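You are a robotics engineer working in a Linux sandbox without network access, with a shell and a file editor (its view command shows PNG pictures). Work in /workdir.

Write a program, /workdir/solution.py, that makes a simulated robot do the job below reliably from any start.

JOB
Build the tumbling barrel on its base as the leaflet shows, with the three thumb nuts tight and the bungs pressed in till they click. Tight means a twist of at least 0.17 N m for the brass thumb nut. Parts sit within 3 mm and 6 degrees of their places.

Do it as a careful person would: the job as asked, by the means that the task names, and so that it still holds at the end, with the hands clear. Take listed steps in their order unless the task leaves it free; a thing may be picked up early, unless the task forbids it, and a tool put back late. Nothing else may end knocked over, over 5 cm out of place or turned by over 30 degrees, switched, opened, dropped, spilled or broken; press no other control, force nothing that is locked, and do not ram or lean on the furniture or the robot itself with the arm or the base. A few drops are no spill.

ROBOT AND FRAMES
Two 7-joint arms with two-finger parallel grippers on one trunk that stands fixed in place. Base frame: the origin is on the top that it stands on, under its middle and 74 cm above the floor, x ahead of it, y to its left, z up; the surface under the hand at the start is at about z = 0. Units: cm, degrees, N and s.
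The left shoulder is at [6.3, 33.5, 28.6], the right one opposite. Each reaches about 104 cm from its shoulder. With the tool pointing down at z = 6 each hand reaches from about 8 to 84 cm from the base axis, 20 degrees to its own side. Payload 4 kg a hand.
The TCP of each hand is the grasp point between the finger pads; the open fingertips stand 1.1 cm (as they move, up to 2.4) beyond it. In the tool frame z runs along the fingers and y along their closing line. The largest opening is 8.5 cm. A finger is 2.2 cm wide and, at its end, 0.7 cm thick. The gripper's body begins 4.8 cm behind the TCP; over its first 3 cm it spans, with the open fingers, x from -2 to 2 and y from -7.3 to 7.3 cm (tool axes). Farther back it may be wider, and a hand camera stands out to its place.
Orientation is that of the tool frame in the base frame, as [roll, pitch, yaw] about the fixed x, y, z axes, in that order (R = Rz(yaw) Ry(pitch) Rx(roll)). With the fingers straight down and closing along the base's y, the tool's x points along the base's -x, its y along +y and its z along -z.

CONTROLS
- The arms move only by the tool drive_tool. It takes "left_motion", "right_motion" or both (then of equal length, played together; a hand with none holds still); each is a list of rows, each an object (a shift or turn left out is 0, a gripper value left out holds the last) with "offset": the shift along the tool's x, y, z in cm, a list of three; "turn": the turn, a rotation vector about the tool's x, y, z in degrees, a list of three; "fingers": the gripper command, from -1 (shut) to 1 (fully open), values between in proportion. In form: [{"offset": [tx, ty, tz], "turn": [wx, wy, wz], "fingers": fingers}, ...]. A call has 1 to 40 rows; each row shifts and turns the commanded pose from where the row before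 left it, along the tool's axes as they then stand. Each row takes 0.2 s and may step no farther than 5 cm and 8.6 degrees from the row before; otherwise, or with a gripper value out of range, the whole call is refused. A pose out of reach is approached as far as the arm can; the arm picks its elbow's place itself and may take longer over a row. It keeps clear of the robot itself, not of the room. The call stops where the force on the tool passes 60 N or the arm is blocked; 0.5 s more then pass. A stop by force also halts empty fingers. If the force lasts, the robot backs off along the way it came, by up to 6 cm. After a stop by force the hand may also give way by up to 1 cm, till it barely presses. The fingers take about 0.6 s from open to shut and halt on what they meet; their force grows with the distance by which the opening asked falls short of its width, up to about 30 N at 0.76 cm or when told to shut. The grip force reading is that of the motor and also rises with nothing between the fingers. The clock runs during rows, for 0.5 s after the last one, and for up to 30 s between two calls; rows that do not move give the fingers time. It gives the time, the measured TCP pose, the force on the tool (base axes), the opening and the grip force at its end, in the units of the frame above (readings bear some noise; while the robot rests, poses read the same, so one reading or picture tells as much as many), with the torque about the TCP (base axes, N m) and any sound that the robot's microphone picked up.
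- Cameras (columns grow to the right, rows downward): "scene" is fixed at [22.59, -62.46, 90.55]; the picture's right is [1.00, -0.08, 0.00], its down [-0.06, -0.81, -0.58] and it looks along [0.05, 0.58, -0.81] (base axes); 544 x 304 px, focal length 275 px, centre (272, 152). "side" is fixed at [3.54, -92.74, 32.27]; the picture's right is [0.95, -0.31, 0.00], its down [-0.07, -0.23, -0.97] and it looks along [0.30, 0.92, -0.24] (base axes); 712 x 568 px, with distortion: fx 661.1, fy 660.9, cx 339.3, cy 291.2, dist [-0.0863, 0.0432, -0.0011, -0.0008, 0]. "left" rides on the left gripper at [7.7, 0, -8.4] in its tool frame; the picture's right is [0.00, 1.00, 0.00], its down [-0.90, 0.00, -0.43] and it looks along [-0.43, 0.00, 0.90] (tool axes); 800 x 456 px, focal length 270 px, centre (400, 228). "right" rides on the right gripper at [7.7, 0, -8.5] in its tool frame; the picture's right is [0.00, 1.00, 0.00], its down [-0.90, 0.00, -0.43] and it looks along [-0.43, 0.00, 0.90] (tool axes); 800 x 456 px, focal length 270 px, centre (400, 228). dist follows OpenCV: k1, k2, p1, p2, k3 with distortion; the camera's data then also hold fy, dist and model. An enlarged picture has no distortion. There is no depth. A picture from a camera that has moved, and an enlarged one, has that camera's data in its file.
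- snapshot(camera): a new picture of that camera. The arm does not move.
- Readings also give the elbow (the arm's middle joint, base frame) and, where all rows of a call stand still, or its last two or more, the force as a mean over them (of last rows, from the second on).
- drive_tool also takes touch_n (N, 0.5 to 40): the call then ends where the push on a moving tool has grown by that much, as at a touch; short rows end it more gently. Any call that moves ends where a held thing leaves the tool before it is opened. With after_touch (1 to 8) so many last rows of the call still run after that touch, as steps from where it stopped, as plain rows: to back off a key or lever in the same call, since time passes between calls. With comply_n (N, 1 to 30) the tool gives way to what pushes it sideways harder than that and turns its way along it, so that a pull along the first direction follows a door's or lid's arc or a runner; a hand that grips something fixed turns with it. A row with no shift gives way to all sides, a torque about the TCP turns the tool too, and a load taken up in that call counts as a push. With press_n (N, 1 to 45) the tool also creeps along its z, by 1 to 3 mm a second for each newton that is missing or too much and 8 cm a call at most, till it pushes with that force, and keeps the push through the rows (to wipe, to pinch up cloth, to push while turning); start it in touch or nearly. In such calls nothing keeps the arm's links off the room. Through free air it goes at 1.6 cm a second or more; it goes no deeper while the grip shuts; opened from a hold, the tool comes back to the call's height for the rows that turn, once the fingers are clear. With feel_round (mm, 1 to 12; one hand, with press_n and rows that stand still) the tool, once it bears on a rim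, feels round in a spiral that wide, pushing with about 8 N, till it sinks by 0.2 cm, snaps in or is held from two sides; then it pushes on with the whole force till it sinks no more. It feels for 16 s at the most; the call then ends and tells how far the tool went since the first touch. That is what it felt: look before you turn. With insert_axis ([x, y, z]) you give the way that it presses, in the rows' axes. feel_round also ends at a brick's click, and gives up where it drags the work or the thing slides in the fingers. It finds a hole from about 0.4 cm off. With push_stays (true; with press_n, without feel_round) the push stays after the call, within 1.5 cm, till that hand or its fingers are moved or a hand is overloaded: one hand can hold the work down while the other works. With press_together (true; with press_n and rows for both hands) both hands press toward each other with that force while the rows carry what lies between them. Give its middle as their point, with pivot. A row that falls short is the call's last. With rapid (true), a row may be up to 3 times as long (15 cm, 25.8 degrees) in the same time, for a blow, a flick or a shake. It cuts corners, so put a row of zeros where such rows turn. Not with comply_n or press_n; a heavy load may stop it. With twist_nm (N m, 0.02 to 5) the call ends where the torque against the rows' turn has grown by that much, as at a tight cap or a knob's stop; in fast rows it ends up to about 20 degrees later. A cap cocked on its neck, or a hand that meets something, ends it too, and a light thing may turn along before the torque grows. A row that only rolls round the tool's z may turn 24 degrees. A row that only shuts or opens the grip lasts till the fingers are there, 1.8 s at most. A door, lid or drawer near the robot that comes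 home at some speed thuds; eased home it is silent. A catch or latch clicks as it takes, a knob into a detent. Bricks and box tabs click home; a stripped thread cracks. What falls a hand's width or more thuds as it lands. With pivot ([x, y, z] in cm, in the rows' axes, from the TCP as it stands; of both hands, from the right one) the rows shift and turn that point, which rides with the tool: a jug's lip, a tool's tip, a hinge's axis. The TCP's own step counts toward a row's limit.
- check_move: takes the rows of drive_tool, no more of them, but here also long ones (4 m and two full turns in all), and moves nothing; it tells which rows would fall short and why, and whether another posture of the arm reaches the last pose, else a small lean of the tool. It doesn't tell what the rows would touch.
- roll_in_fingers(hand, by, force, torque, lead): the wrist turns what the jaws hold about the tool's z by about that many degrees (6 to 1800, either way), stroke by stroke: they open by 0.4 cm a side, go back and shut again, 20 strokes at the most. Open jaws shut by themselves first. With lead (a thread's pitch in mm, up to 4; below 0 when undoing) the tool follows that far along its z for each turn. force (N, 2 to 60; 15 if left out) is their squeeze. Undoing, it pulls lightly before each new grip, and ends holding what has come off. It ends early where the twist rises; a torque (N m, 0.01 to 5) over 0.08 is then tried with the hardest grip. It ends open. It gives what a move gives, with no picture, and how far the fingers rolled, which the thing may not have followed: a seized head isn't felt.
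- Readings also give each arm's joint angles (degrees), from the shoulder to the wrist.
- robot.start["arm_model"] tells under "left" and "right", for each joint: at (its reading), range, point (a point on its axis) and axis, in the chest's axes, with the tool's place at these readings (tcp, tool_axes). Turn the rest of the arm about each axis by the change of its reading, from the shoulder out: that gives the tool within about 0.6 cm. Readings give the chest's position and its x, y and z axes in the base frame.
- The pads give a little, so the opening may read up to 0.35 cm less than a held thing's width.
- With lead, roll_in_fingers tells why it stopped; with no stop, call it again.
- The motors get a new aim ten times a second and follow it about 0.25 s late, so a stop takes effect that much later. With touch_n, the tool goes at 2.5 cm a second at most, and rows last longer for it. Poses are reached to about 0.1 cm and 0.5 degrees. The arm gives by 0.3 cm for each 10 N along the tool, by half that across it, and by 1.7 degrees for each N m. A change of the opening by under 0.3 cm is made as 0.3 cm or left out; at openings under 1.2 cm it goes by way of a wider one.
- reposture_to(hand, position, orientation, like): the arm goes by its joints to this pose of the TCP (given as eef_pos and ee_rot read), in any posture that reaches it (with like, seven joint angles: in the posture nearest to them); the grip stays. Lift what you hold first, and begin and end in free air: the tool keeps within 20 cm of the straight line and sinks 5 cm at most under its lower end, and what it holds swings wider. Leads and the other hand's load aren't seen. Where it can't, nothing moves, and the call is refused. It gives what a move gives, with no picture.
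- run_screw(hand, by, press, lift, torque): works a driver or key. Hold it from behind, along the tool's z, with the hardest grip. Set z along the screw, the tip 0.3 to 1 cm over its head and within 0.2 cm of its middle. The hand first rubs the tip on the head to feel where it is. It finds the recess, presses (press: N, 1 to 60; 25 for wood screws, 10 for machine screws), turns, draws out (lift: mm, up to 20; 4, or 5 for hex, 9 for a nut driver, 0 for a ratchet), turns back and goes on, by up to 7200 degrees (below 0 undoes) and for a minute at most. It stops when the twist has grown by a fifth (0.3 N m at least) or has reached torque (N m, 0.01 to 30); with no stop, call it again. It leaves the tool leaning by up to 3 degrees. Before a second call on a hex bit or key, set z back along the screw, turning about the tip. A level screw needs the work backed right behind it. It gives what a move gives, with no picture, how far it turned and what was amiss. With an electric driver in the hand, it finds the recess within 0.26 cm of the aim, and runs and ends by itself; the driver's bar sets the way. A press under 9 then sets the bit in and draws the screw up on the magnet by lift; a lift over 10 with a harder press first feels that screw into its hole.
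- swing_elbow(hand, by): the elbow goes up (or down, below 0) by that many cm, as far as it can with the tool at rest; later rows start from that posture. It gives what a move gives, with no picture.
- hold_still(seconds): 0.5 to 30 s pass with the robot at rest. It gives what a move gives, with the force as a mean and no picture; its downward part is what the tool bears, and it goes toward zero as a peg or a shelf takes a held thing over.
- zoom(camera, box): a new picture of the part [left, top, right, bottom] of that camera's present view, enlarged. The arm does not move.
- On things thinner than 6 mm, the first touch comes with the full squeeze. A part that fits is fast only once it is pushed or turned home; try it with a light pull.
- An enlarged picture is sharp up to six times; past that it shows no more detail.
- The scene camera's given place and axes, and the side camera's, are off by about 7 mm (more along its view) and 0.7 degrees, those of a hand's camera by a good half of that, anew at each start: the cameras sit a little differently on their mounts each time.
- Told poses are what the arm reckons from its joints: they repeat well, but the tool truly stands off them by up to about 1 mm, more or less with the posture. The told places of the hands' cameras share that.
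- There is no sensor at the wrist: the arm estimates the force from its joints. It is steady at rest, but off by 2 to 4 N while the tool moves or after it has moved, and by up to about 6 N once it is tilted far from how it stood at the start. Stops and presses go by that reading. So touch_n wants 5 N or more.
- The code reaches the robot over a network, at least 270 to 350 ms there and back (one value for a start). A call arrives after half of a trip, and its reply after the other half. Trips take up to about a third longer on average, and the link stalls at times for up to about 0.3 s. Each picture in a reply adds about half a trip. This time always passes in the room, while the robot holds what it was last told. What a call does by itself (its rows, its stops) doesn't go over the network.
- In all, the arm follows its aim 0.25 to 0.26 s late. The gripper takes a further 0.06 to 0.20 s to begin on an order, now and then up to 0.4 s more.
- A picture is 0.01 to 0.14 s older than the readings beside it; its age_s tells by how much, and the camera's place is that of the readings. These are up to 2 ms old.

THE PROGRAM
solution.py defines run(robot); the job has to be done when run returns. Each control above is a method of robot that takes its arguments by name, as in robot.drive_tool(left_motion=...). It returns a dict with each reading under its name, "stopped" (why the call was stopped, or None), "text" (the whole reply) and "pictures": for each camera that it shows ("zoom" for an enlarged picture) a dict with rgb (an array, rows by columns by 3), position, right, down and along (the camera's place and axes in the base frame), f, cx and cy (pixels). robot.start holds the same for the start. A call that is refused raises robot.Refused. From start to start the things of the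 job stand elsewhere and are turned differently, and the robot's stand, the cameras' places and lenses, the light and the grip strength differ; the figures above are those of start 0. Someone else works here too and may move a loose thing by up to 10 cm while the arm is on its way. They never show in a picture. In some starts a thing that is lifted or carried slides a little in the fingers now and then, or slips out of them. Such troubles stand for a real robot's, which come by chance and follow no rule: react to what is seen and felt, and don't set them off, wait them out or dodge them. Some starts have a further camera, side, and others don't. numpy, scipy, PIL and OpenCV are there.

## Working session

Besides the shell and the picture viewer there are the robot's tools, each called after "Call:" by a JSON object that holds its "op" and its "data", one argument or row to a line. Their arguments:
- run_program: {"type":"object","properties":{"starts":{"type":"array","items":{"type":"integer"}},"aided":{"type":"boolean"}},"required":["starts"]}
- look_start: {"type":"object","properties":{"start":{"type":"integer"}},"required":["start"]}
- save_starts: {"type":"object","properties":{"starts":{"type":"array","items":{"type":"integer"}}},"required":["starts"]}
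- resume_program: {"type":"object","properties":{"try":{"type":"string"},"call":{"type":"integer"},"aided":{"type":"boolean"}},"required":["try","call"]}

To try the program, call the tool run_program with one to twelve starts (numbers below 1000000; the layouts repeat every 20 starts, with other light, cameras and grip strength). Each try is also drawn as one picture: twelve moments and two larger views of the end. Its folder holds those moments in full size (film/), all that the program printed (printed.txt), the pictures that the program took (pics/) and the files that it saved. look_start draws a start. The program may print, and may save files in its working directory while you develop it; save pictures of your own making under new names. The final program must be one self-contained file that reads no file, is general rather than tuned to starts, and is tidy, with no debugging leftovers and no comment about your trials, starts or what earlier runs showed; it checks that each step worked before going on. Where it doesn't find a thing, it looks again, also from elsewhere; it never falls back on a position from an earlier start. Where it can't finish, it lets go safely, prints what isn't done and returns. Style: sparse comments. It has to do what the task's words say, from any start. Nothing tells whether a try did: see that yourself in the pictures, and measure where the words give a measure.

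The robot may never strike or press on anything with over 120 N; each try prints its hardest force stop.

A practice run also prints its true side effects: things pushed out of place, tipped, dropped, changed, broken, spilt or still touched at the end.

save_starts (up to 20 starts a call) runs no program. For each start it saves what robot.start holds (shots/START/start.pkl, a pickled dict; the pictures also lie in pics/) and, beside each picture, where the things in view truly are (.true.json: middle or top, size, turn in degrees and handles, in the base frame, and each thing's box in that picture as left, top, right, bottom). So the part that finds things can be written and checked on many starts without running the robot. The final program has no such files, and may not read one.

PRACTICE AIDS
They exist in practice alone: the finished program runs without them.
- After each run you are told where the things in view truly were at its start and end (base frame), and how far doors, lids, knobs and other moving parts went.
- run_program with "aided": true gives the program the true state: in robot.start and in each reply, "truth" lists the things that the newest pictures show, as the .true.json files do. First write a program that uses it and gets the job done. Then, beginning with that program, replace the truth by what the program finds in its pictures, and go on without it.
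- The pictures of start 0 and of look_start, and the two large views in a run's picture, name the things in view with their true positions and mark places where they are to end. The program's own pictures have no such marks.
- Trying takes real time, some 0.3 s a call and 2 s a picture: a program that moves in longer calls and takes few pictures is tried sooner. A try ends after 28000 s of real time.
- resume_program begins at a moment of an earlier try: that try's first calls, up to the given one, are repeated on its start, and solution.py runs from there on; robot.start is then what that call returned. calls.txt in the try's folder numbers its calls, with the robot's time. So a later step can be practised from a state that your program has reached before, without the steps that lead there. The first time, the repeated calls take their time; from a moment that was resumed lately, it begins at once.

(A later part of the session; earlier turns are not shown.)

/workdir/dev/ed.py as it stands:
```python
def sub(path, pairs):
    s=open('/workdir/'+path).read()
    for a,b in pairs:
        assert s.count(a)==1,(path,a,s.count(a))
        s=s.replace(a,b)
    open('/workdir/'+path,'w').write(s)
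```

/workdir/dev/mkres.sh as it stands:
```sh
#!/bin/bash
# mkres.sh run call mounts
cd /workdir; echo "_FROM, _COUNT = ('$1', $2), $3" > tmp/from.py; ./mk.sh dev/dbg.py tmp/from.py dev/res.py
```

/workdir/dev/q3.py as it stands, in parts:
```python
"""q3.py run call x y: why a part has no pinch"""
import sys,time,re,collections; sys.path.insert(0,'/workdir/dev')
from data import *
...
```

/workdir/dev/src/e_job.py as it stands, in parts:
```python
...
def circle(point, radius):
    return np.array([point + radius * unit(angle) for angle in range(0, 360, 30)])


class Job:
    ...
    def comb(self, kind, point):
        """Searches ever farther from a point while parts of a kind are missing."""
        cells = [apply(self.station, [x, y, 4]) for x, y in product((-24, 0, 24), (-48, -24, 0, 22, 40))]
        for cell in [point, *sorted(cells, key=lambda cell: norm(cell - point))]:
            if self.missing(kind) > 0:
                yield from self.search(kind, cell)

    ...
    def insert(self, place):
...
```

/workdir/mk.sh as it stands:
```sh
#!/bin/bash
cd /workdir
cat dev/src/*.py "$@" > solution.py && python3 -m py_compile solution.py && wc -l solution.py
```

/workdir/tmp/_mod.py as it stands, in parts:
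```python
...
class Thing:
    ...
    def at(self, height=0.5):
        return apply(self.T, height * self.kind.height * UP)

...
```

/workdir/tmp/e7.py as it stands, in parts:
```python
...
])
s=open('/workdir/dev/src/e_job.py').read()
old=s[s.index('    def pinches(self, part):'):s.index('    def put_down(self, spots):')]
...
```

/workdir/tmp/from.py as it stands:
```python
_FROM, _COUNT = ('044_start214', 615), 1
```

```bash
cd /workdir && cut -c1-210 runs/045_start214/log.txt | sed 's/ q \[.*\] *\(\[.*\]\)\?$//' | head -90
```

```text
  #1 1789 r hold_ 0 {'seconds': 0.5} [ 42.85 -29.54  23.98] [-179.9   -0.2  -60.1] F [-0.6 -1.3 -0.5] op 8.48
===== mount nut [ 7.36 -4.25 11.6 ] yaw -30.0 lean 0.0 cpu 1
> search nut [ 36.51 -19.94   6.2 ] cpu 1
  #2 1795 r drive 23  [ 36.41 -19.98  26.21] [179.9   0.   90. ] F [ 0.  -2.5 -0.8] op 8.48
  #4 1800 r drive 19  [ 36.41 -20.    26.16] [179.9   0.1 -29.9] F [ 1.1 -1.2 -1.2] op 8.48
  #6 1804 r drive 15  [ 32.98 -25.87  24.97] [ 179.9   19.7 -119.8] F [ 0.  -2.2 -1.4] op 8.48
  #8 1814 r drive 40  [ 29.59 -19.99  25.  ] [ 180.    19.8 -179.8] F [ 0.2 -0.6 -0.9] op 8.48
  #9 1815 r drive 2  [ 29.6  -19.99  25.  ] [ 180.    19.8 -180. ] F [-0.1 -0.8 -1.2] op 8.48
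> search nut [ 36.36 -20.03   3.97] cpu 2
  #11 1820 r drive 15  [ 36.29 -20.07  23.91] [-179.9    0.2   90.3] F [ 0.9 -2.   0.1] op 8.48
  #13 1825 r drive 19  [ 36.27 -20.09  23.98] [179.9   0.  -29.9] F [-0.6 -1.4 -0.8] op 8.48
  #15 1830 r drive 15  [ 32.84 -26.05  22.79] [ 180.    20.  -120.1] F [-1.2 -1.4 -1.4] op 8.48
  #17 1840 r drive 40  [ 29.45 -20.16  22.79] [ 180.    19.9 -179.9] F [ 1.7 -1.6 -2.1] op 8.48
  #18 1841 r drive 2  [ 29.43 -20.16  22.79] [179.9  19.9 179.9] F [ 1.8 -1.6 -2.1] op 8.48
> search nut [36.38  1.97  3.97] cpu 3
  #20 1849 r drive 31  [36.31  1.94 23.93] [179.9   0.1 -30.1] F [-0.6  0.5 -1.2] op 8.48
  #22 1855 r drive 23  [36.32  1.85 23.93] [-179.8    0.1  120.1] F [ 0.3 -0.2  0.2] op 8.48
  #24 1859 r drive 15  [42.23  5.25 22.76] [179.8  20.1  30.2] F [-1.2 -0.8  0.1] op 8.48
  #26 1866 r drive 23  [29.52  1.92 22.77] [179.9  19.9 179.9] F [-0.1 -1.5 -1.8] op 8.48
> search nut [ 60.36 -20.05   3.95] cpu 4
  #28 1872 r drive 27  [ 60.28 -20.21  23.91] [179.8   0.1   0. ] F [-0.2 -2.2 -0.5] op 8.48
  #30 1878 r drive 19  [ 56.83 -14.23  22.66] [-179.8   20.   119.9] F [ 0.6 -0.4 -1.3] op 8.48
  #32 1886 r drive 35  [ 56.9  -26.13  22.7 ] [ 179.8   20.  -120.2] F [-0.3 -1.1  0.9] op 8.48
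  #34 1896 r drive 39  [ 49.14 -13.73  19.19] [-179.7   39.8  150.1] F [ 1.4 -1.7 -3.2] op 8.48
> search nut [ 36.34 -44.03   3.97] cpu 5
  #36 1901 r drive 16  [ 36.26 -44.06  23.98] [179.9   0.   60.1] F [ 0.  -1.2 -0.9] op 8.48
  #38 1907 r drive 23  [ 36.29 -44.12  24.01] [179.9  -0.2 -90. ] F [-0.7 -1.1 -0.5] op 8.48
> examine nut [ 40.97 -25.64  -0.  ] yaw 0.0 lean 0.0 cpu 5
  #40 1910 r drive 8  [ 40.92 -25.75  16.73] [179.7  -0.2 -60. ] F [-0.5 -1.4 -0.5] op 8.48
  #42 1914 r drive 12  [ 46.52 -25.82  15.8 ] [179.8  20.   -0.2] F [-2.  -0.8  0.3] op 8.48
    best [41, 43] examine nut 0.60 [0.25 0.51 0.6  0.29 0.36] [ 40.69 -26.41   0.93] yaw 0.9 lean 15.0 moved [-0.29 -0.77  0.93] 
  -> examine True cpu 7
> restage nut [ 40.69 -26.41   0.93] yaw -59.2 lean 15.0 [ 43.82 -24.28  11.6 ] yaw -30.7 lean 0.0 cpu 7
  -> restage False cpu 16
> shove nut [ 40.69 -26.41   0.93] yaw -59.2 lean 15.0 cpu 34
  -> shove False cpu 45
> restage nut [ 40.69 -26.41   0.93] yaw -59.2 lean 15.0 [ 43.82 -24.28  11.6 ] yaw -30.7 lean 0.0 cpu 45
> take nut [ 40.69 -26.41   0.93] yaw -59.2 lean 15.0 right [0.7  0.   2.66] yaw -0.0 lean 150.0   cpu 47
  #45 1950 r drive 14  [ 41.31 -27.79   6.94] [180.   45.  -59.1] F [-2.4 -2.1  1.2] op 3.6
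  #46 1951 r drive 1  [ 41.35 -27.64   6.92] [-180.    44.9  -59.2] F [-2.9 -4.5  0.9] op 3.6
    best [47] take nut 0.49 [0.49 0.56] [ 40.69 -26.31   0.91] yaw -59.3 lean 15.0 moved [ 0.    0.1  -0.01] 
  #48 1955 r drive 9 {'touch_n': 10} [ 41.39 -27.46   3.33] [-179.9   45.1  -59.5] F [-3.9 -2.5  2.6] op 3.6
    best [49] take nut 0.47 [0.47 0.55] [ 40.61 -26.3    0.93] yaw -59.2 lean 15.1 moved [-0.08  0.01  0.01] 
  #50 1957 r drive 1  [ 41.45 -27.38   3.3 ] [-179.9   45.1  -59.5] F [-3.1 -1.7  1.5] op 2.48
  #51 1961 r drive 16 {'touch_n': np.float64(13.5)} [ 44.08 -31.52   5.78] [180.   45.1 -59.5] F [-3.  -1.5 -0.1] op 2.48
> put_down  cpu 48
  #52 1964 r drive 12  [ 56.51 -50.53   6.6 ] [179.8  29.9 -60.5] F [-2.  -0.5  0.5] op 2.48
    best [53] put_down nut 0.71 [0.42 0.39 0.66 0.71] [ 56.08 -49.78   4.16] yaw -60.5 lean 12.3 moved [-0.06  0.11  0.18] 
  #54 1968 r drive 9 {'touch_n': 6} [ 56.5  -50.32   3.41] [179.6  17.7 -60.1] F [-1.7 -2.9  0.9] op 2.48
    best [55] put_down nut 0.71 [0.4  0.71 0.71 0.71 0.72] [ 56.32 -50.07   0.79] yaw -60.0 lean 0.4 moved [-0.08  0.14  0.15] 
  #56 1971 r drive 4 {'touch_n': 6} [ 56.54 -50.3    2.64] [-179.7   17.4  -59.9] F [-1.3 -1.   0.2] op 2.48 q [  0  67  56  71 -56  86  -2] ['stopped in row 4 (right hand): the force on the tool changed by as 
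  #57 1972 r drive 1  [ 56.49 -50.37   2.64] [-179.7   17.4  -59.9] F [-0.4 -0.7  0.3] op 3.21
  #58 1974 r drive 4  [ 56.46 -50.33   4.65] [-179.7   17.4  -59.9] F [-0.9  0.1  0.3] op 3.21
  #59 1976 r drive 4  [ 56.52 -50.28  22.08] [-179.7   17.3  -59.9] F [-0.6 -1.2  0.8] op 3.21
  #60 1977 r drive 2  [ 56.54 -50.23  27.02] [-179.7   17.4  -59.9] F [-1.6  0.1  0. ] op 3.21
  #61 1980 r repos 0  [ 56.6  -50.42  26.98] [-179.9   17.5  -59.8] F [-0.7 -0.5 -0.3] op 3.21
  -> restage True cpu 49
> examine nut [ 56.44 -50.09   0.04] yaw -60.0 lean 0.3 cpu 49
  #62 1984 r drive 8  [ 56.4  -50.06   9.83] [-179.9    0.1  -89.9] F [ 0.3 -1.3  0.3] op 8.53
  #64 1989 r drive 19  [ 56.39 -50.05   9.81] [180.    0.1  30. ] F [-0.3  0.   0.3] op 8.53
    best [63, 65] examine nut 0.74 [0.74 0.68 0.69 0.4  0.38] [ 56.41 -50.02  -0.08] yaw -59.7 lean 1.9 moved [-0.03  0.07 -0.11] 
  -> examine True cpu 50
> take nut [ 56.41 -50.02  -0.08] yaw 154.4 lean 1.9 right [-0.   -0.    2.93] yaw 120.0 lean 180.0   cpu 50
  #67 1996 r drive 18  [ 56.31 -49.92   6.33] [-178.5   -1.1  -85.5] F [-0.4 -0.1 -0.5] op 3.96
    best [68] take nut 0.72 [0.72 0.74] [ 56.43 -49.99  -0.08] yaw 154.4 lean 1.9 moved [ 0.03  0.03 -0.  ] 
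  #69 1999 r drive 8 {'touch_n': 10} [ 56.31 -50.     2.86] [-178.2   -0.7  -86. ] F [-0.9 -1.5  0.3] op 3.96
    best [70] take nut 0.68 [0.68 0.68] [ 56.4  -49.97  -0.07] yaw 154.4 lean 1.9 moved [-0.03  0.03  0.01] 
  #71 2002 r drive 1  [ 56.3  -50.     2.87] [-178.1   -0.8  -85.9] F [-0.7 -1.2 -0.2] op 2.48
  #72 2004 r drive 7 {'touch_n': np.float64(12.0)} [ 56.32 -50.     5.4 ] [-178.2   -0.8  -85.9] F [ 0.7 -0.5 -1.6] op 2.48
> insert [ 7.36 -4.25 11.6 ] yaw -30.0 lean 0.0 cpu 51
  #73 2012 r drive 27  [ 43.81 -24.19  19.44] [180.    0.1  89.3] F [ 0.6 -0.9  0. ] op 2.48
    best [74] watch nut 0.73 [0.73 0.73 0.74] [ 43.77 -24.24  16.49] yaw -30.9 lean 0.1 moved [-0.02 -0.    0.  ] 
    best [74] watch plate 0.68 [0.68 0.68] [ 36.43 -19.96  10.07] yaw -120.7 lean 0.0 moved [-0.08 -0.02  0.01] ERR [-0.07  0.04  0.07] tilt 0
    fit [74] watch rod 0.57 [ 43.71 -24.29  -0.  ] yaw -30.7 lean 0.0 moved [-0.03  0.01 -0.  ] 
  watch off [0.07 0.04 4.89] rot [-0.06 -0.01 -0.17]
  #75 2016 r drive 8 {'touch_n': 10} [ 43.76 -24.19  15.88] [180.    0.1  89.2] F [ 0.  -1.5 -0.5] op 2.48
    best [76] watch nut 0.73 [0.73 0.73 0.74] [ 43.71 -24.28  12.96] yaw -30.9 lean 0.1 moved [-0.02 -0.    0.  ] 
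  watch off [-0.    0.    1.36] rot [-0.05 -0.02 -0.17]
  #77 2018 r drive 5 {'touch_n': 6} [ 43.74 -24.27  15.09] [-179.9    0.1   89.7] F [-1.5 -0.3  0.5] op 2.48 q [-12  26 -33 110  19  49  58] ['stopped in row 5 (right hand): the force on the tool changed by as 
> fasten [ 7.36 -4.25 11.6 ] yaw -30.0 lean 0.0 cpu 54
  #78 2026 r drive 8 {'press_n': 8, 'feel_round': 3} [ 43.73 -24.25  15.04] [179.7  -0.6  89.6] F [ 0.  -1.6  0.6] op 2.44 q [-12  26 -34 111  18  48  58] ['the right tool went since the first touch: [-0.01, 0.
  #79 2040 r roll_ 0 {'by': 300, 'force': 15, 'torque': 0.25, 'lead': 1.0} [ 43.58 -24.18  14.98] [179.6  -0.1 149.7] F [-1.  -1.6 -0.9] op 3.72 q [  62   41   77  113  -46   64 -175] ['fingers rolled: 300.0', 
  #80 2048 r drive 40  [ 43.57 -24.19  14.96] [179.6  -0.1  89.6] F [ 0.4 -0.5 -1. ] op 3.72
  #81 2113 r roll_ 0 {'by': 900, 'force': 15, 'torque': 0.25, 'lead': 1.0} [ 43.75 -24.34  14.79] [-179.8    0.   -90.9] F [ 0.2 -0.9 -1.1] op 3.72 q [ 43  26  41 113 -22  49 -81] ['fingers rolled: 900.0', 'str
  #82 2119 r drive 25  [ 43.72 -24.39  14.79] [179.9   0.1  89.6] F [ 0.  -1.3  0.7] op 3.72
  #83 2182 r roll_ 0 {'by': 900, 'force': 15, 'torque': 0.25, 'lead': 1.0} [ 43.77 -24.33  14.54] [179.4   0.6 -90.4] F [ 0.1 -0.4  0.1] op 3.72 q [ 39  26  37 112 -21  50 -81] ['fingers rolled: 900.0', 'stroke
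  #84 2188 r drive 25  [ 43.77 -24.37  14.49] [179.9   0.1  89.3] F [-0.5 -0.9  0.4] op 3.72
  #85 2203 r roll_ 0 {'by': 900, 'force': 15, 'torque': 0.25, 'lead': 1.0} [ 43.76 -24.35  14.45] [-180.     0.1    7.1] F [ 0.  -0.8 -0.7] op 3.72 q [ 20  23   9 112  -5  46   0] ['fingers rolled: 71.0', 'stro
  #86 2214 r roll_ 0 {'by': 60, 'force': 15, 'torque': 0.25, 'lead': 1.0} [ 43.75 -24.35  14.44] [180.    0.1   4.6] F [ 0.  -1.7 -0.5] op 3.72 q [ 20  23  10 112  -5  46  -3] ['fingers rolled: 1.0', 'strokes: 
> check nut [ 7.36 -4.25 11.6 ] yaw -30.0 lean 0.0 cpu 54
```

View /workdir/runs/045_start214/film.png

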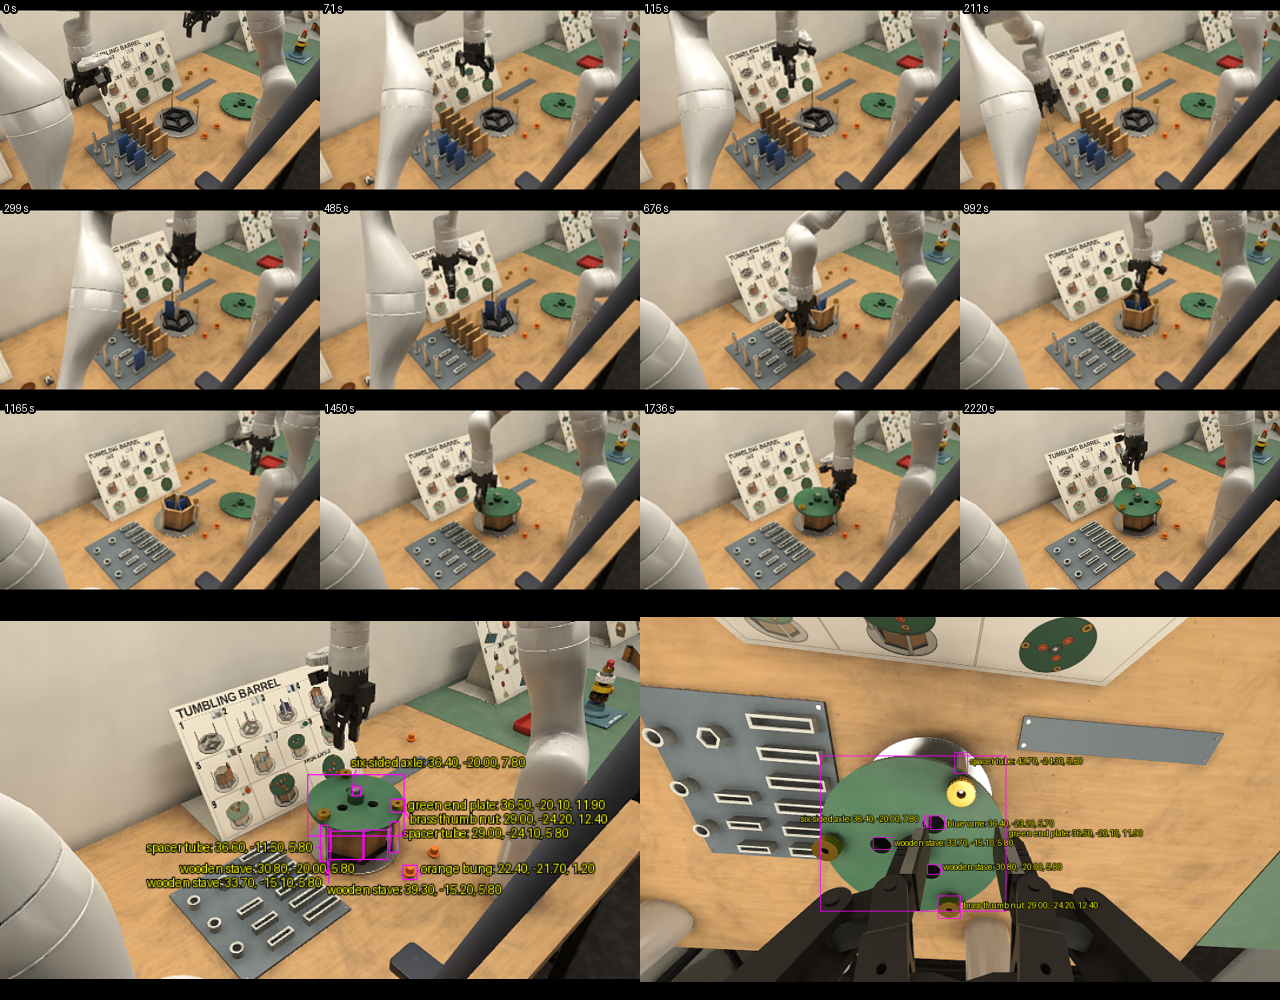

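```bash
cd /workdir && cat > tmp/e1.py <<'EOF'
import sys; sys.path.insert(0,'/workdir/dev')
from ed import sub
sub('dev/src/e_job.py',[
('''(-48, -24, 0, 22, 40))]
''','''(-48, -24, 0, 22, 40))]
        cells += [*circle(self.base.at(0.2), 13)[1::4]]
''')])
EOF
python3 tmp/e1.py; cat >> dev/mkres.sh <<'EOF'
awk -v c=$2 '/DROPPED/{n++} /^  #/{k=substr($1,2)+0; if(k>=c){print "resume at call", c+1+n; f=1; exit}} END{if(!f)print "resume at call", c+1+n}' runs/$1/log.txt
EOF
dev/mkres.sh 044_start210 734 1
```

```text
1918 solution.py
resume at call 740
```

Call:
{"op": "resume_program", "data": {
  "try": "044_start210",
  "call": 740,
  "aided": true
}}

```text
start 210: the program ran to its end; ended at 2388 s after 164 calls; force stops 0; side effects: none; picture: runs/046_start210/film.png
truly, at the start (base frame, cm): wooden stave middle [26.5, 13.0, 5.6], turned -90.0 degrees; wooden stave middle [30.5, 13.0, 5.6], turned -90.0 degrees; wooden stave middle [34.5, 13.0, 5.6], turned -90.0 degrees; wooden stave middle [38.5, 13.0, 5.6], turned -90.0 degrees; wooden stave middle [42.5, 13.0, 5.6], turned -90.0 degrees; wooden stave middle [46.5, 13.0, 5.6], turned -90.0 degrees; blue vane middle [26.5, 22.5, 5.5], turned -90.0 degrees; blue vane middle [31.0, 22.5, 5.5], turned -90.0 degrees; blue vane middle [35.5, 22.5, 5.5], turned -90.0 degrees; six-sided axle middle [44.0, 22.5, 7.6], turned -90.0 degrees; spacer tube middle [29.5, 29.4, 5.6], turned -90.0 degrees; spacer tube middle [36.5, 29.4, 5.6], turned -90.0 degrees; spacer tube middle [43.5, 29.4, 5.6], turned -90.0 degrees; green end plate middle [30.9, -27.3, 1.9], turned -5.0 degrees; brass thumb nut middle [56.4, -32.4, 0.8], turned -137.0 degrees; orange bung middle [32.9, -54.3, 1.2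], turned -130.0 degrees
truly, at the end (base frame, cm): wooden stave middle [33.5, -10.1, 5.8], turned 150.0 degrees; wooden stave middle [30.9, -4.9, 5.8], turned 90.0 degrees; wooden stave middle [39.3, -0.2, 5.8], turned -30.0 degrees; wooden stave middle [42.1, -5.0, 5.8], turned -90.0 degrees; wooden stave middle [39.3, -9.8, 5.8], turned 30.0 degrees; wooden stave middle [33.8, -0.1, 5.8], turned 30.0 degrees; blue vane middle [36.3, -8.2, 5.7], turned 90.0 degrees; blue vane middle [33.8, -3.4, 5.7], turned -30.0 degrees; blue vane middle [39.3, -3.4, 5.7], turned -150.0 degrees; six-sided axle middle [36.5, -5.0, 7.8], turned 60.0 degrees; spacer tube middle [29.5, 29.4, 5.6], turned -90.0 degrees; spacer tube middle [36.5, 29.4, 5.6], turned -90.0 degrees; spacer tube middle [43.5, 29.4, 5.6], turned -90.0 degrees; green end plate middle [30.9, -27.3, 1.9], turned -5.0 degrees; brass thumb nut middle [56.4, -32.4, 0.8], turned -137.0 degrees; orange bung middle [32.9, -54.3, 1.2], turned -130.0 degrees
stave: the fingers met something
stave: the fingers met something
stave: the fingers met something
stave: the fingers met something
stave: the fingers met something
stave: the fingers met something
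stave: the fingers met something
stave: the grip failed
stave: the grip failed
done
```

```bash
cd /workdir && cut -c1-190 runs/046_start210/log.txt | sed 's/ q \[.*$//' | grep -E "take|!!!|restage|touch_n|shove" | head -90
```

```text
> restage stave [ 41.52 -12.15   0.91] yaw -132.8 lean 27.0 [39.35 -9.86  0.8 ] yaw -150.1 lean 0.0 cpu 18
  -> restage False cpu 24
> shove stave [ 41.52 -12.15   0.91] yaw -132.8 lean 27.0 cpu 33
  -> shove False cpu 34
> restage stave [ 41.52 -12.15   0.91] yaw -132.8 lean 27.0 [39.35 -9.86  0.8 ] yaw -150.1 lean 0.0 cpu 34
> take stave [ 41.52 -12.15   0.91] yaw -132.8 lean 27.0 left [ 0.46  0.54 10.33] yaw -4.0 lean 158.0   cpu 39
    best [16] take stave 0.67 [0.67 0.76] [ 41.55 -12.15   0.91] yaw -133.1 lean 27.4 moved [ 0.03 -0.   -0.  ] ERR [ 0.02  0.07 -0.05] tilt 152
  #17 1913 l drive 11 {'touch_n': 10} [38.3  -9.52 12.88] [-168.7   13.6 -129.6] F [ 0.6 -2.1  1.6] op 2.48
    best [18] take stave 0.67 [0.67 0.79] [ 41.57 -12.23   0.9 ] yaw -133.0 lean 27.4 moved [ 0.02 -0.07 -0.02] ERR [ 0.03  0.08 -0.06] tilt 153
!!! take Setback the fingers met something
!!! restage Setback the fingers met something
> restage stave [ 41.53 -12.16   0.85] yaw -132.9 lean 26.0 [39.35 -9.86  0.8 ] yaw -150.1 lean 0.0 cpu 42
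  -> restage False cpu 47
> shove stave [ 41.53 -12.16   0.85] yaw -132.9 lean 26.0 cpu 56
  -> shove False cpu 56
> restage stave [ 41.53 -12.16   0.85] yaw -132.9 lean 26.0 [39.35 -9.86  0.8 ] yaw -150.1 lean 0.0 cpu 56
> take stave [ 41.53 -12.16   0.85] yaw -132.9 lean 26.0 left [0.75 0.57 9.87] yaw -14.0 lean 141.1   cpu 61
    best [27] take stave 0.57 [0.57 0.69] [ 41.58 -12.1    0.86] yaw -133.2 lean 26.2 moved [0.05 0.06 0.01] ERR [ 0.08  0.13 -0.05] tilt 153
  #28 1956 l drive 11 {'touch_n': 10} [ 38.37 -10.11  12.44] [-179.9   29.5 -132.7] F [0.2 0.7 0.5] op 3.28
    best [29] take stave 0.67 [0.67 0.78] [ 41.57 -12.13   0.87] yaw -133.5 lean 26.4 moved [-0.01 -0.03  0.01] ERR [ 0.07  0.11 -0.05] tilt 153
!!! take Setback the fingers met something
!!! restage Setback the fingers met something
> restage stave [ 41.53 -12.14   0.88] yaw -132.9 lean 26.1 [39.35 -9.86  0.8 ] yaw -150.1 lean 0.0 cpu 63
  -> restage False cpu 69
> shove stave [ 41.53 -12.14   0.88] yaw -132.9 lean 26.1 cpu 78
  -> shove False cpu 79
> restage stave [ 41.53 -12.14   0.88] yaw -132.9 lean 26.1 [39.35 -9.86  0.8 ] yaw -150.1 lean 0.0 cpu 79
> take stave [ 41.53 -12.14   0.88] yaw -132.9 lean 26.1 left [ 0.75  1.02 10.79] yaw -14.1 lean 141.0   cpu 84
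    best [38] take stave 0.66 [0.66 0.76] [ 41.58 -12.13   0.89] yaw -133.2 lean 26.3 moved [0.05 0.   0.01] ERR [ 0.08  0.1  -0.03] tilt 153
  #39 2001 l drive 9 {'touch_n': 10} [ 38.34 -10.12  12.46] [-179.6   29.6 -132.6] F [-0.8 -0.8  0.8] op 2.85
    best [40] take stave 0.70 [0.7  0.78] [ 41.57 -12.11   0.89] yaw -133.5 lean 26.5 moved [-0.02  0.02  0.01] ERR [ 0.06  0.13 -0.03] tilt 153
!!! take Setback the fingers met something
!!! restage Setback the fingers met something
> restage stave [ 41.52 -12.14   0.86] yaw -132.9 lean 26.2 [39.35 -9.86  0.8 ] yaw -150.1 lean 0.0 cpu 87
  -> restage False cpu 92
> shove stave [ 41.52 -12.14   0.86] yaw -132.9 lean 26.2 cpu 101
  -> shove False cpu 101
> restage stave [ 41.52 -12.14   0.86] yaw -132.9 lean 26.2 [39.35 -9.86  0.8 ] yaw -150.1 lean 0.0 cpu 101
> take stave [ 41.52 -12.14   0.86] yaw -132.9 lean 26.2 left [0.4  0.6  9.91] yaw 173.4 lean 150.1   cpu 107
    best [49] take stave 0.82 [0.82 0.83] [ 41.59 -12.12   0.86] yaw -132.8 lean 26.3 moved [0.06 0.02 0.01] ERR [ 0.08  0.1  -0.06] tilt 153
  #50 2042 l drive 11 {'touch_n': 10} [38.56 -9.92 13.12] [-179.9  -14.5   47.1] F [ 0.5 -1.9 -0.8] op 3.28
    best [51] take stave 0.82 [0.82 0.85] [ 41.59 -12.14   0.86] yaw -132.9 lean 26.4 moved [ 0.01 -0.02  0.  ] ERR [ 0.08  0.08 -0.06] tilt 153
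!!! take Setback the fingers met something
!!! restage Setback the fingers met something
> restage stave [ 41.54 -12.14   0.89] yaw -132.9 lean 26.2 [39.35 -9.86  0.8 ] yaw -150.1 lean 0.0 cpu 109
  -> restage False cpu 114
> shove stave [ 41.54 -12.14   0.89] yaw -132.9 lean 26.2 cpu 123
  -> shove False cpu 124
> restage stave [ 41.54 -12.14   0.89] yaw -132.9 lean 26.2 [39.35 -9.86  0.8 ] yaw -150.1 lean 0.0 cpu 124
> take stave [ 41.54 -12.14   0.89] yaw -132.9 lean 26.2 left [0.38 0.6  9.91] yaw -6.7 lean 150.1   cpu 129
    best [60] take stave 0.75 [0.75 0.8 ] [ 41.56 -12.15   0.89] yaw -133.2 lean 26.5 moved [ 0.02 -0.01  0.  ] ERR [ 0.03  0.07 -0.03] tilt 153
  #61 2089 l drive 11 {'touch_n': 10} [38.57 -9.85 13.14] [-179.6   15.2 -132.9] F [ 0.1  0.  -0.8] op 3.33
    best [62] take stave 0.77 [0.77 0.81] [ 41.57 -12.15   0.9 ] yaw -133.2 lean 26.6 moved [ 0.01 -0.    0.01] ERR [ 0.03  0.07 -0.03] tilt 153
!!! take Setback the fingers met something
!!! restage Setback the fingers met something
> restage stave [ 41.55 -12.14   0.89] yaw -133.0 lean 26.3 [39.35 -9.86  0.8 ] yaw -150.1 lean 0.0 cpu 132
  -> restage False cpu 137
> shove stave [ 41.55 -12.14   0.89] yaw -133.0 lean 26.3 cpu 146
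  -> shove False cpu 146
> restage stave [ 41.55 -12.14   0.89] yaw -133.0 lean 26.3 [39.35 -9.86  0.8 ] yaw -150.1 lean 0.0 cpu 146
> take stave [ 41.55 -12.14   0.89] yaw -133.0 lean 26.3 left [ 0.4   1.05 10.83] yaw -6.6 lean 150.0   cpu 151
    best [71] take stave 0.71 [0.71 0.78] [ 41.58 -12.19   0.89] yaw -133.1 lean 26.6 moved [ 0.02 -0.05  0.  ] ERR [ 0.06  0.05 -0.04] tilt 153
  #72 2132 l drive 9 {'touch_n': 10} [38.53 -9.88 13.1 ] [-179.8   14.6 -132.7] F [-1.4 -1.6 -0.7] op 2.88
    best [73] take stave 0.74 [0.74 0.8 ] [ 41.59 -12.16   0.9 ] yaw -133.0 lean 26.8 moved [0.01 0.03 0.01] ERR [ 0.04  0.08 -0.04] tilt 153
!!! take Setback the fingers met something
!!! restage Setback the fingers met something
> restage stave [ 41.57 -12.15   0.87] yaw -132.7 lean 26.5 [39.35 -9.86  0.8 ] yaw -150.1 lean 0.0 cpu 154
  -> restage False cpu 158
> shove stave [ 41.57 -12.15   0.87] yaw -132.7 lean 26.5 cpu 164
  -> shove False cpu 164
> restage stave [ 41.57 -12.15   0.87] yaw -132.7 lean 26.5 [39.35 -9.86  0.8 ] yaw -150.1 lean 0.0 cpu 164
> take stave [ 41.57 -12.15   0.87] yaw -132.7 lean 26.5 left [ 0.4   0.65 10.56] yaw 175.9 lean 158.2   cpu 168
    best [82] take stave 0.70 [0.7  0.78] [ 41.62 -12.16   0.88] yaw -132.7 lean 26.7 moved [ 0.05 -0.    0.  ] ERR [ 0.09  0.09 -0.06] tilt 153
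  #83 2168 l drive 10 {'touch_n': 10} [38.41 -9.59 12.79] [169.  -14.1  50.2] F [-1.  -0.7 -1.6] op 2.53
    best [84] take stave 0.81 [0.81 0.83] [ 41.6  -12.15   0.88] yaw -132.8 lean 26.8 moved [-0.02  0.01  0.  ] ERR [ 0.08  0.11 -0.06] tilt 153
!!! take Setback the fingers met something
!!! restage Setback the fingers met something
> restage stave [ 41.58 -12.13   0.91] yaw -132.7 lean 26.4 [39.35 -9.86  0.8 ] yaw -150.1 lean 0.0 cpu 170
  -> restage False cpu 174
> shove stave [ 41.58 -12.13   0.91] yaw -132.7 lean 26.4 cpu 182
  -> shove False cpu 182
> restage stave [ 41.58 -12.13   0.91] yaw -132.7 lean 26.4 [39.35 -9.86  0.8 ] yaw -150.1 lean 0.0 cpu 182
> take stave [ 41.58 -12.13   0.91] yaw -132.7 lean 26.4 left [0.71 0.58 9.87] yaw 165.6 lean 140.9   cpu 186
    best [93] take stave 0.80 [0.8  0.83] [ 41.63 -12.09   0.91] yaw -132.7 lean 26.5 moved [0.05 0.04 0.  ] ERR [ 0.1   0.12 -0.01] tilt 153
  #94 2209 l drive 11 {'touch_n': 10} [ 38.44 -10.09  10.39] [-179.9  -30.    47.2] F [1.9 1.1 7.8] op 3.28
    best [95] take stave 0.80 [0.8  0.81] [ 41.64 -12.1    0.92] yaw -132.9 lean 26.5 moved [ 0.01 -0.01  0.01] ERR [ 0.11  0.12 -0.01] tilt 153
  #96 2212 l drive 2 {'touch_n': 10} [ 38.41 -10.07  10.04] [180.  -29.9  47.2] F [4.2 0.6 7. ] op 3.23
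    best [97] take stave 0.84 [0.84 0.84] [ 41.63 -12.11   0.92] yaw -132.9 lean 26.6 moved [-0.01 -0.01  0.01] ERR [ 0.09  0.12 -0.01] tilt 153
  #98 2214 l drive 2 {'touch_n': 10} [ 38.37 -10.    10.02] [179.5 -29.9  47.4] F [ 5.3 -0.4  6.8] op 3.2
    best [99] take stave 0.82 [0.82 0.83] [ 41.61 -12.1    0.93] yaw -132.9 lean 26.6 moved [-0.02  0.01  0.01] ERR [ 0.07  0.13 -0.  ] tilt 153
```

```bash
cd /workdir && dev/mkres.sh 044_start212 492 1
```

```text
1918 solution.py
resume at call 496
```

Call:
{"op": "resume_program", "data": {
  "try": "044_start212",
  "call": 496,
  "aided": true
}}

```text
start 212: the program ran to its end; ended at 1344 s after 23 calls; force stops 0; side effects: none; picture: runs/047_start212/film.png
truly, at the start (base frame, cm): wooden stave middle [26.5, 8.0, 5.6], turned -90.0 degrees; wooden stave middle [30.5, 8.0, 5.6], turned -90.0 degrees; wooden stave middle [34.5, 8.0, 5.6], turned -90.0 degrees; wooden stave middle [38.5, 8.0, 5.6], turned -90.0 degrees; wooden stave middle [42.5, 8.0, 5.6], turned -90.0 degrees; wooden stave middle [46.5, 8.0, 5.6], turned -90.0 degrees; blue vane middle [26.5, 17.5, 5.5], turned -90.0 degrees; blue vane middle [31.0, 17.5, 5.5], turned -90.0 degrees; blue vane middle [35.5, 17.5, 5.5], turned -90.0 degrees; six-sided axle middle [44.0, 17.5, 7.6], turned -90.0 degrees; spacer tube middle [29.5, 24.4, 5.6], turned -90.0 degrees; spacer tube middle [36.5, 24.4, 5.6], turned -90.0 degrees; spacer tube middle [43.5, 24.4, 5.6], turned -90.0 degrees; green end plate middle [26.1, -37.1, 1.9], turned 79.0 degrees; brass thumb nut middle [20.1, -13.3, 0.8], turned 63.0 degrees; orange bung middle [47.2, -34.3, 1.6], turned -156.0 degrees
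truly, at the end (base frame, cm): wooden stave middle [26.5, 8.0, 5.6], turned -90.0 degrees; wooden stave middle [30.5, 8.0, 5.6], turned -90.0 degrees; wooden stave middle [33.7, -5.2, 5.8], turned 30.0 degrees; wooden stave middle [39.1, 17.2, 1.9], turned 6.0 degrees; wooden stave middle [39.3, -5.2, 5.8], turned -30.0 degrees; wooden stave middle [42.1, -10.1, 5.8], turned -91.0 degrees; blue vane middle [36.5, -13.2, 5.7], turned 90.0 degrees; blue vane middle [33.7, -8.4, 5.7], turned -30.0 degrees; blue vane middle [39.3, -8.4, 5.7], turned -150.0 degrees; six-sided axle middle [36.5, -10.0, 7.8], turned 180.0 degrees; spacer tube middle [29.5, 24.4, 5.6], turned -90.0 degrees; spacer tube middle [36.5, 24.4, 5.6], turned -90.0 degrees; spacer tube middle [43.5, 24.4, 5.6], turned -90.0 degrees; green end plate middle [26.1, -37.1, 1.9], turned 79.0 degrees; brass thumb nut middle [20.1, -13.3, 0.8], turned 63.0 degrees; orange bung middle [47.2, -34.3, 1.6], turned -156.0 degrees
done
```

```bash
cd /workdir && cut -c1-190 runs/047_start212/log.txt | sed 's/ q \[.*$//' | grep -E "take|!!!|restage|touch_n|shove|tip_up" | head -40; dev/mkres.sh 044_start211 651 2
```

```text
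> take stave [34.53  8.01  0.58] yaw -89.9 lean 0.1 right [ 0.    0.   10.93] yaw 0.0 lean 180.0   cpu 2
    best [5] take stave 0.82 [0.82 0.89] [34.43  7.92  0.58] yaw -90.2 lean 0.2 moved [-0.1  -0.09  0.01] ERR [-0.07 -0.1  -0.02] tilt 0
  #6 1312 r drive 9 {'touch_n': 10} [34.42  7.82 11.46] [179.8   0.  -90.5] F [-0.8  0.7 -0.2] op 2.27
    best [7] take stave 0.90 [0.9  0.91] [34.42  7.87  0.59] yaw -90.1 lean 0.2 moved [-0.01 -0.05  0.  ] ERR [-0.08 -0.15 -0.01] tilt 0
  #9 1316 r drive 6 {'touch_n': np.float64(12.3)} [34.45  7.81 13.98] [179.8   0.  -90.4] F [-1.1 -1.2  0.3] op 0.81
  #12 1329 r drive 25 {'touch_n': 10} [33.09 -4.63 15.96] [179.7  -0.5  30.2] F [-0.1 -0.6 -0.4] op 0.81
  #14 1332 r drive 7 {'touch_n': 10} [33.77 -5.06 13.79] [-180.     0.1   30.2] F [ 0.6  0.3 -1.8] op 0.81
  #16 1336 r drive 7 {'touch_n': 10} [33.74 -5.16 11.69] [-180.     0.1   29.7] F [ 0.7 -1.1  1.2] op 0.81
1918 solution.py
resume at call 655
```

```bash
cd /workdir && dev/mkres.sh 044_start212 493 1
```

```text
1918 solution.py
resume at call 497
```

Call:
{"op": "resume_program", "data": {
  "try": "044_start212",
  "call": 496,
  "aided": true
}}

```text
start 212: the program ran to its end; ended at 1358 s after 28 calls; force stops 0; side effects: none; picture: runs/048_start212/film.png
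truly, at the start (base frame, cm): wooden stave middle [26.5, 8.0, 5.6], turned -90.0 degrees; wooden stave middle [30.5, 8.0, 5.6], turned -90.0 degrees; wooden stave middle [34.5, 8.0, 5.6], turned -90.0 degrees; wooden stave middle [38.5, 8.0, 5.6], turned -90.0 degrees; wooden stave middle [42.5, 8.0, 5.6], turned -90.0 degrees; wooden stave middle [46.5, 8.0, 5.6], turned -90.0 degrees; blue vane middle [26.5, 17.5, 5.5], turned -90.0 degrees; blue vane middle [31.0, 17.5, 5.5], turned -90.0 degrees; blue vane middle [35.5, 17.5, 5.5], turned -90.0 degrees; six-sided axle middle [44.0, 17.5, 7.6], turned -90.0 degrees; spacer tube middle [29.5, 24.4, 5.6], turned -90.0 degrees; spacer tube middle [36.5, 24.4, 5.6], turned -90.0 degrees; spacer tube middle [43.5, 24.4, 5.6], turned -90.0 degrees; green end plate middle [26.1, -37.1, 1.9], turned 79.0 degrees; brass thumb nut middle [20.1, -13.3, 0.8], turned 63.0 degrees; orange bung middle [47.2, -34.3, 1.6], turned -156.0 degrees
truly, at the end (base frame, cm): wooden stave middle [26.5, 8.0, 5.6], turned -90.0 degrees; wooden stave middle [30.5, 8.0, 5.6], turned -90.0 degrees; wooden stave middle [33.7, -5.2, 5.8], turned 30.0 degrees; wooden stave middle [39.1, 17.2, 1.9], turned 6.0 degrees; wooden stave middle [39.3, -5.2, 5.8], turned -30.0 degrees; wooden stave middle [42.1, -10.1, 5.8], turned -91.0 degrees; blue vane middle [36.5, -13.2, 5.7], turned 90.0 degrees; blue vane middle [33.7, -8.4, 5.7], turned -30.0 degrees; blue vane middle [39.3, -8.4, 5.7], turned -150.0 degrees; six-sided axle middle [36.5, -10.0, 7.8], turned 180.0 degrees; spacer tube middle [29.5, 24.4, 5.6], turned -90.0 degrees; spacer tube middle [36.5, 24.4, 5.6], turned -90.0 degrees; spacer tube middle [43.5, 24.4, 5.6], turned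 -90.0 degrees; green end plate middle [26.1, -37.1, 1.9], turned 79.0 degrees; brass thumb nut middle [20.1, -13.3, 0.8], turned 63.0 degrees; orange bung middle [47.2, -34.3, 1.6], turned -156.0 degrees
done
```

```bash
cd /workdir && cut -c1-190 runs/048_start212/log.txt | sed 's/ q \[.*$//' | grep -E "take|!!!|restage|touch_n|shove|tip_up" | head -40; dev/mkres.sh 044_start211 651 2
```

```text
> restage stave [39.49 12.21  1.68] yaw 6.0 lean 89.0 [33.59 -5.12  0.8 ] yaw 29.8 lean 0.0 cpu 3
  -> restage False cpu 3
> tip_up stave [39.49 12.21  1.68] yaw 6.0 lean 89.0 cpu 3
  -> tip_up False cpu 5
> take stave [34.53  8.01  0.58] yaw -89.9 lean 0.1 right [ 0.    0.   10.93] yaw 0.0 lean 180.0   cpu 5
    best [10] take stave 0.82 [0.82 0.9 ] [34.43  7.9   0.58] yaw -90.2 lean 0.2 moved [-0.1  -0.1   0.01] ERR [-0.07 -0.11 -0.02] tilt 0
  #11 1327 r drive 9 {'touch_n': 10} [34.4   7.78 11.46] [-179.8   -0.1  -90.2] F [ 1.6 -0.5  0.5] op 2.27
    best [12] take stave 0.88 [0.88 0.9 ] [34.41  7.89  0.59] yaw -90.2 lean 0.3 moved [-0.02 -0.01  0.01] ERR [-0.09 -0.13 -0.01] tilt 0
  #14 1331 r drive 7 {'touch_n': np.float64(12.4)} [34.46  7.85 14.03] [-179.8   -0.1  -90.2] F [ 0.   0.2 -0.6] op 0.81
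  #17 1344 r drive 25 {'touch_n': 10} [33.14 -4.54 16.26] [179.8  -0.5  30.1] F [0.2 0.7 0.3] op 0.81
  #19 1347 r drive 7 {'touch_n': 10} [33.83 -5.14 13.85] [-179.9    0.1   29.7] F [0.1 0.4 0.1] op 0.81
  #21 1351 r drive 7 {'touch_n': 10} [33.7  -5.1  11.72] [179.7   0.   29.7] F [0.4 0.  0.3] op 0.81
1918 solution.py
resume at call 655
```

Call:
{"op": "resume_program", "data": {
  "try": "044_start211",
  "call": 655,
  "aided": true
}}

```text
start 211: the program ran to its end; ended at 2362 s after 118 calls; force stops 0; side effects: none; picture: runs/049_start211/film.png
truly, at the start (base frame, cm): wooden stave middle [26.5, 18.0, 5.6], turned -90.0 degrees; wooden stave middle [30.5, 18.0, 5.6], turned -90.0 degrees; wooden stave middle [34.5, 18.0, 5.6], turned -90.0 degrees; wooden stave middle [38.5, 18.0, 5.6], turned -90.0 degrees; wooden stave middle [42.5, 18.0, 5.6], turned -90.0 degrees; wooden stave middle [46.5, 18.0, 5.6], turned -90.0 degrees; blue vane middle [26.5, 27.5, 5.5], turned -90.0 degrees; blue vane middle [31.0, 27.5, 5.5], turned -90.0 degrees; blue vane middle [35.5, 27.5, 5.5], turned -90.0 degrees; six-sided axle middle [44.0, 27.5, 7.6], turned -90.0 degrees; spacer tube middle [29.5, 34.4, 5.6], turned -90.0 degrees; spacer tube middle [36.5, 34.4, 5.6], turned -90.0 degrees; spacer tube middle [43.5, 34.4, 5.6], turned -90.0 degrees; green end plate middle [23.5, -25.3, 1.9], turned -1.0 degrees; brass thumb nut middle [41.3, -19.4, 0.8], turned 118.0 degrees; orange bung middle [27.2, -40.0, 1.2], turned 149.0 degrees
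truly, at the end (base frame, cm): wooden stave middle [39.4, -4.9, 5.8], turned -151.0 degrees; wooden stave middle [33.7, -4.8, 5.8], turned 149.0 degrees; wooden stave middle [31.0, 0.1, 5.8], turned 89.0 degrees; wooden stave middle [34.0, 4.9, 5.8], turned 29.0 degrees; wooden stave middle [39.5, 4.7, 5.8], turned -31.0 degrees; wooden stave middle [42.2, -0.1, 5.8], turned 89.0 degrees; blue vane middle [36.5, -3.3, 5.7], turned -91.0 degrees; blue vane middle [33.9, 1.6, 5.7], turned -31.0 degrees; blue vane middle [39.4, 1.5, 5.7], turned -151.0 degrees; six-sided axle middle [36.6, -0.1, 7.8], turned 119.0 degrees; spacer tube middle [29.2, -4.1, 5.8], turned -10.0 degrees; spacer tube middle [43.9, -4.4, 5.8], turned -124.0 degrees; spacer tube middle [36.7, 8.4, 5.8], turned 179.0 degrees; green end plate middle [36.6, -0.1, 11.9], turned 149.0 degrees; brass thumb nut middle [29.2, -4.2, 12.4], turned 155.0 degrees; orange bung middle [27.2, -40.0, 1.2], turned 149.0 degrees
nut: it slipped out of the fingers
done
```

```bash
cd /workdir && cut -c1-170 runs/049_start211/log.txt | sed 's/ q \[.*$//' | grep -E "^>|!!!|->|====" | head -60
```

```text
===== mount nut [-7.36 -4.25 11.6 ] yaw -150.0 lean 0.0 cpu 1
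> examine nut [ 41.32 -19.38   0.  ] yaw 0.0 lean 0.0 cpu 2
  -> examine True cpu 3
> take nut [ 41.31 -19.35  -0.13] yaw -83.7 lean 1.5 right [-0.   -0.    2.93] yaw 150.0 lean 180.0   cpu 3
> insert [-7.36 -4.25 11.6 ] yaw -150.0 lean 0.0 cpu 4
> fasten [-7.36 -4.25 11.6 ] yaw -15.0 lean 0.0 cpu 5
> check nut [-7.36 -4.25 11.6 ] yaw -15.0 lean 0.0 cpu 5
===== mount nut [ 7.36 -4.25 11.6 ] yaw -30.0 lean 0.0 cpu 6
> examine nut [ 42.64 -17.22  -0.  ] yaw 0.0 lean 0.0 cpu 6
  -> examine True cpu 7
> restage nut [ 42.47 -17.05   1.42] yaw -17.5 lean 180.0 [43.82 -4.15 11.6 ] yaw -29.8 lean 0.0 cpu 7
> take nut [ 42.47 -17.05   1.42] yaw -17.5 lean 180.0 right [ 0.69  0.19 -1.22] yaw 15.0 lean 30.0   cpu 12
> put_down  cpu 13
  -> restage True cpu 15
> examine nut [ 64.41 -34.04   1.42] yaw -178.0 lean 89.5 cpu 15
  -> examine True cpu 17
> restage nut [ 63.81 -34.05   1.16] yaw 90.8 lean 89.6 [43.82 -4.15 11.6 ] yaw -29.8 lean 0.0 cpu 17
> take nut [ 63.81 -34.05   1.16] yaw 90.8 lean 89.6 right [-1.75 -0.    1.32] yaw 180.0 lean 105.0   cpu 18
!!! take Setback it slipped out of the fingers
!!! restage Setback it slipped out of the fingers
> search nut [ 63.87 -33.34   4.  ] cpu 19
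> examine nut [ 63.64 -33.33  -0.  ] yaw 0.0 lean 0.0 cpu 19
  -> examine True cpu 28
> restage nut [ 63.64 -34.09   1.14] yaw 88.8 lean 89.8 [43.82 -4.15 11.6 ] yaw -29.8 lean 0.0 cpu 28
> take nut [ 63.64 -34.09   1.14] yaw 88.8 lean 89.8 right [-1.75  0.    1.32] yaw -180.0 lean 105.0   cpu 30
> put_down  cpu 31
  -> restage True cpu 35
> examine nut [ 56.55 -34.06   0.44] yaw 119.9 lean 25.7 cpu 35
  -> examine True cpu 36
> take nut [ 56.61 -34.19  -0.13] yaw -172.6 lean 0.0 right [-0.   -0.    2.93] yaw 165.0 lean 180.0   cpu 37
> insert [ 7.36 -4.25 11.6 ] yaw -30.0 lean 0.0 cpu 37
> fasten [ 7.36 -4.25 11.6 ] yaw -45.0 lean 0.0 cpu 39
> check nut [ 7.36 -4.25 11.6 ] yaw -45.0 lean 0.0 cpu 39
```

```bash
cd /workdir && dev/mkres.sh 044_start212 493 4
```

```text
1918 solution.py
resume at call 497
```

Call:
{"op": "resume_program", "data": {
  "try": "044_start212",
  "call": 496,
  "aided": true
}}

```text
start 212: the program ran to its end; ended at 1706 s after 170 calls; force stops 0; side effects: none; picture: runs/050_start212/film.png
truly, at the start (base frame, cm): wooden stave middle [26.5, 8.0, 5.6], turned -90.0 degrees; wooden stave middle [30.5, 8.0, 5.6], turned -90.0 degrees; wooden stave middle [34.5, 8.0, 5.6], turned -90.0 degrees; wooden stave middle [38.5, 8.0, 5.6], turned -90.0 degrees; wooden stave middle [42.5, 8.0, 5.6], turned -90.0 degrees; wooden stave middle [46.5, 8.0, 5.6], turned -90.0 degrees; blue vane middle [26.5, 17.5, 5.5], turned -90.0 degrees; blue vane middle [31.0, 17.5, 5.5], turned -90.0 degrees; blue vane middle [35.5, 17.5, 5.5], turned -90.0 degrees; six-sided axle middle [44.0, 17.5, 7.6], turned -90.0 degrees; spacer tube middle [29.5, 24.4, 5.6], turned -90.0 degrees; spacer tube middle [36.5, 24.4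, 5.6], turned -90.0 degrees; spacer tube middle [43.5, 24.4, 5.6], turned -90.0 degrees; green end plate middle [26.1, -37.1, 1.9], turned 79.0 degrees; brass thumb nut middle [20.1, -13.3, 0.8], turned 63.0 degrees; orange bung middle [47.2, -34.3, 1.6], turned -156.0 degrees
truly, at the end (base frame, cm): wooden stave middle [33.6, -14.8, 5.8], turned 150.0 degrees; wooden stave middle [30.9, -10.0, 5.8], turned 90.0 degrees; wooden stave middle [33.6, -4.9, 5.8], turned 30.0 degrees; wooden stave middle [39.4, -14.8, 5.8], turned -150.0 degrees; wooden stave middle [39.3, -5.2, 5.8], turned -30.0 degrees; wooden stave middle [42.1, -10.0, 5.8], turned -90.0 degrees; blue vane middle [36.5, -13.2, 5.7], turned 90.0 degrees; blue vane middle [33.7, -8.4, 5.7], turned -30.0 degrees; blue vane middle [39.3, -8.4, 5.7], turned -150.0 degrees; six-sided axle middle [36.5, -10.0, 7.8], turned 180.0 degrees; spacer tube middle [29.5, 24.4, 5.6], turned -90.0 degrees; spacer tube middle [16.6, 19.9, 5.0], turned 15.0 degrees; spacer tube middle [16.6, 11.9, 5.0], turned -30.0 degrees; green end plate middle [26.1, -37.1, 1.9], turned 79.0 degrees; brass thumb nut middle [20.1, -13.3, 0.8], turned 63.0 degrees; orange bung middle [47.2, -34.3, 1.6], turned -156.0 degrees
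stave: the grip failed
done
```

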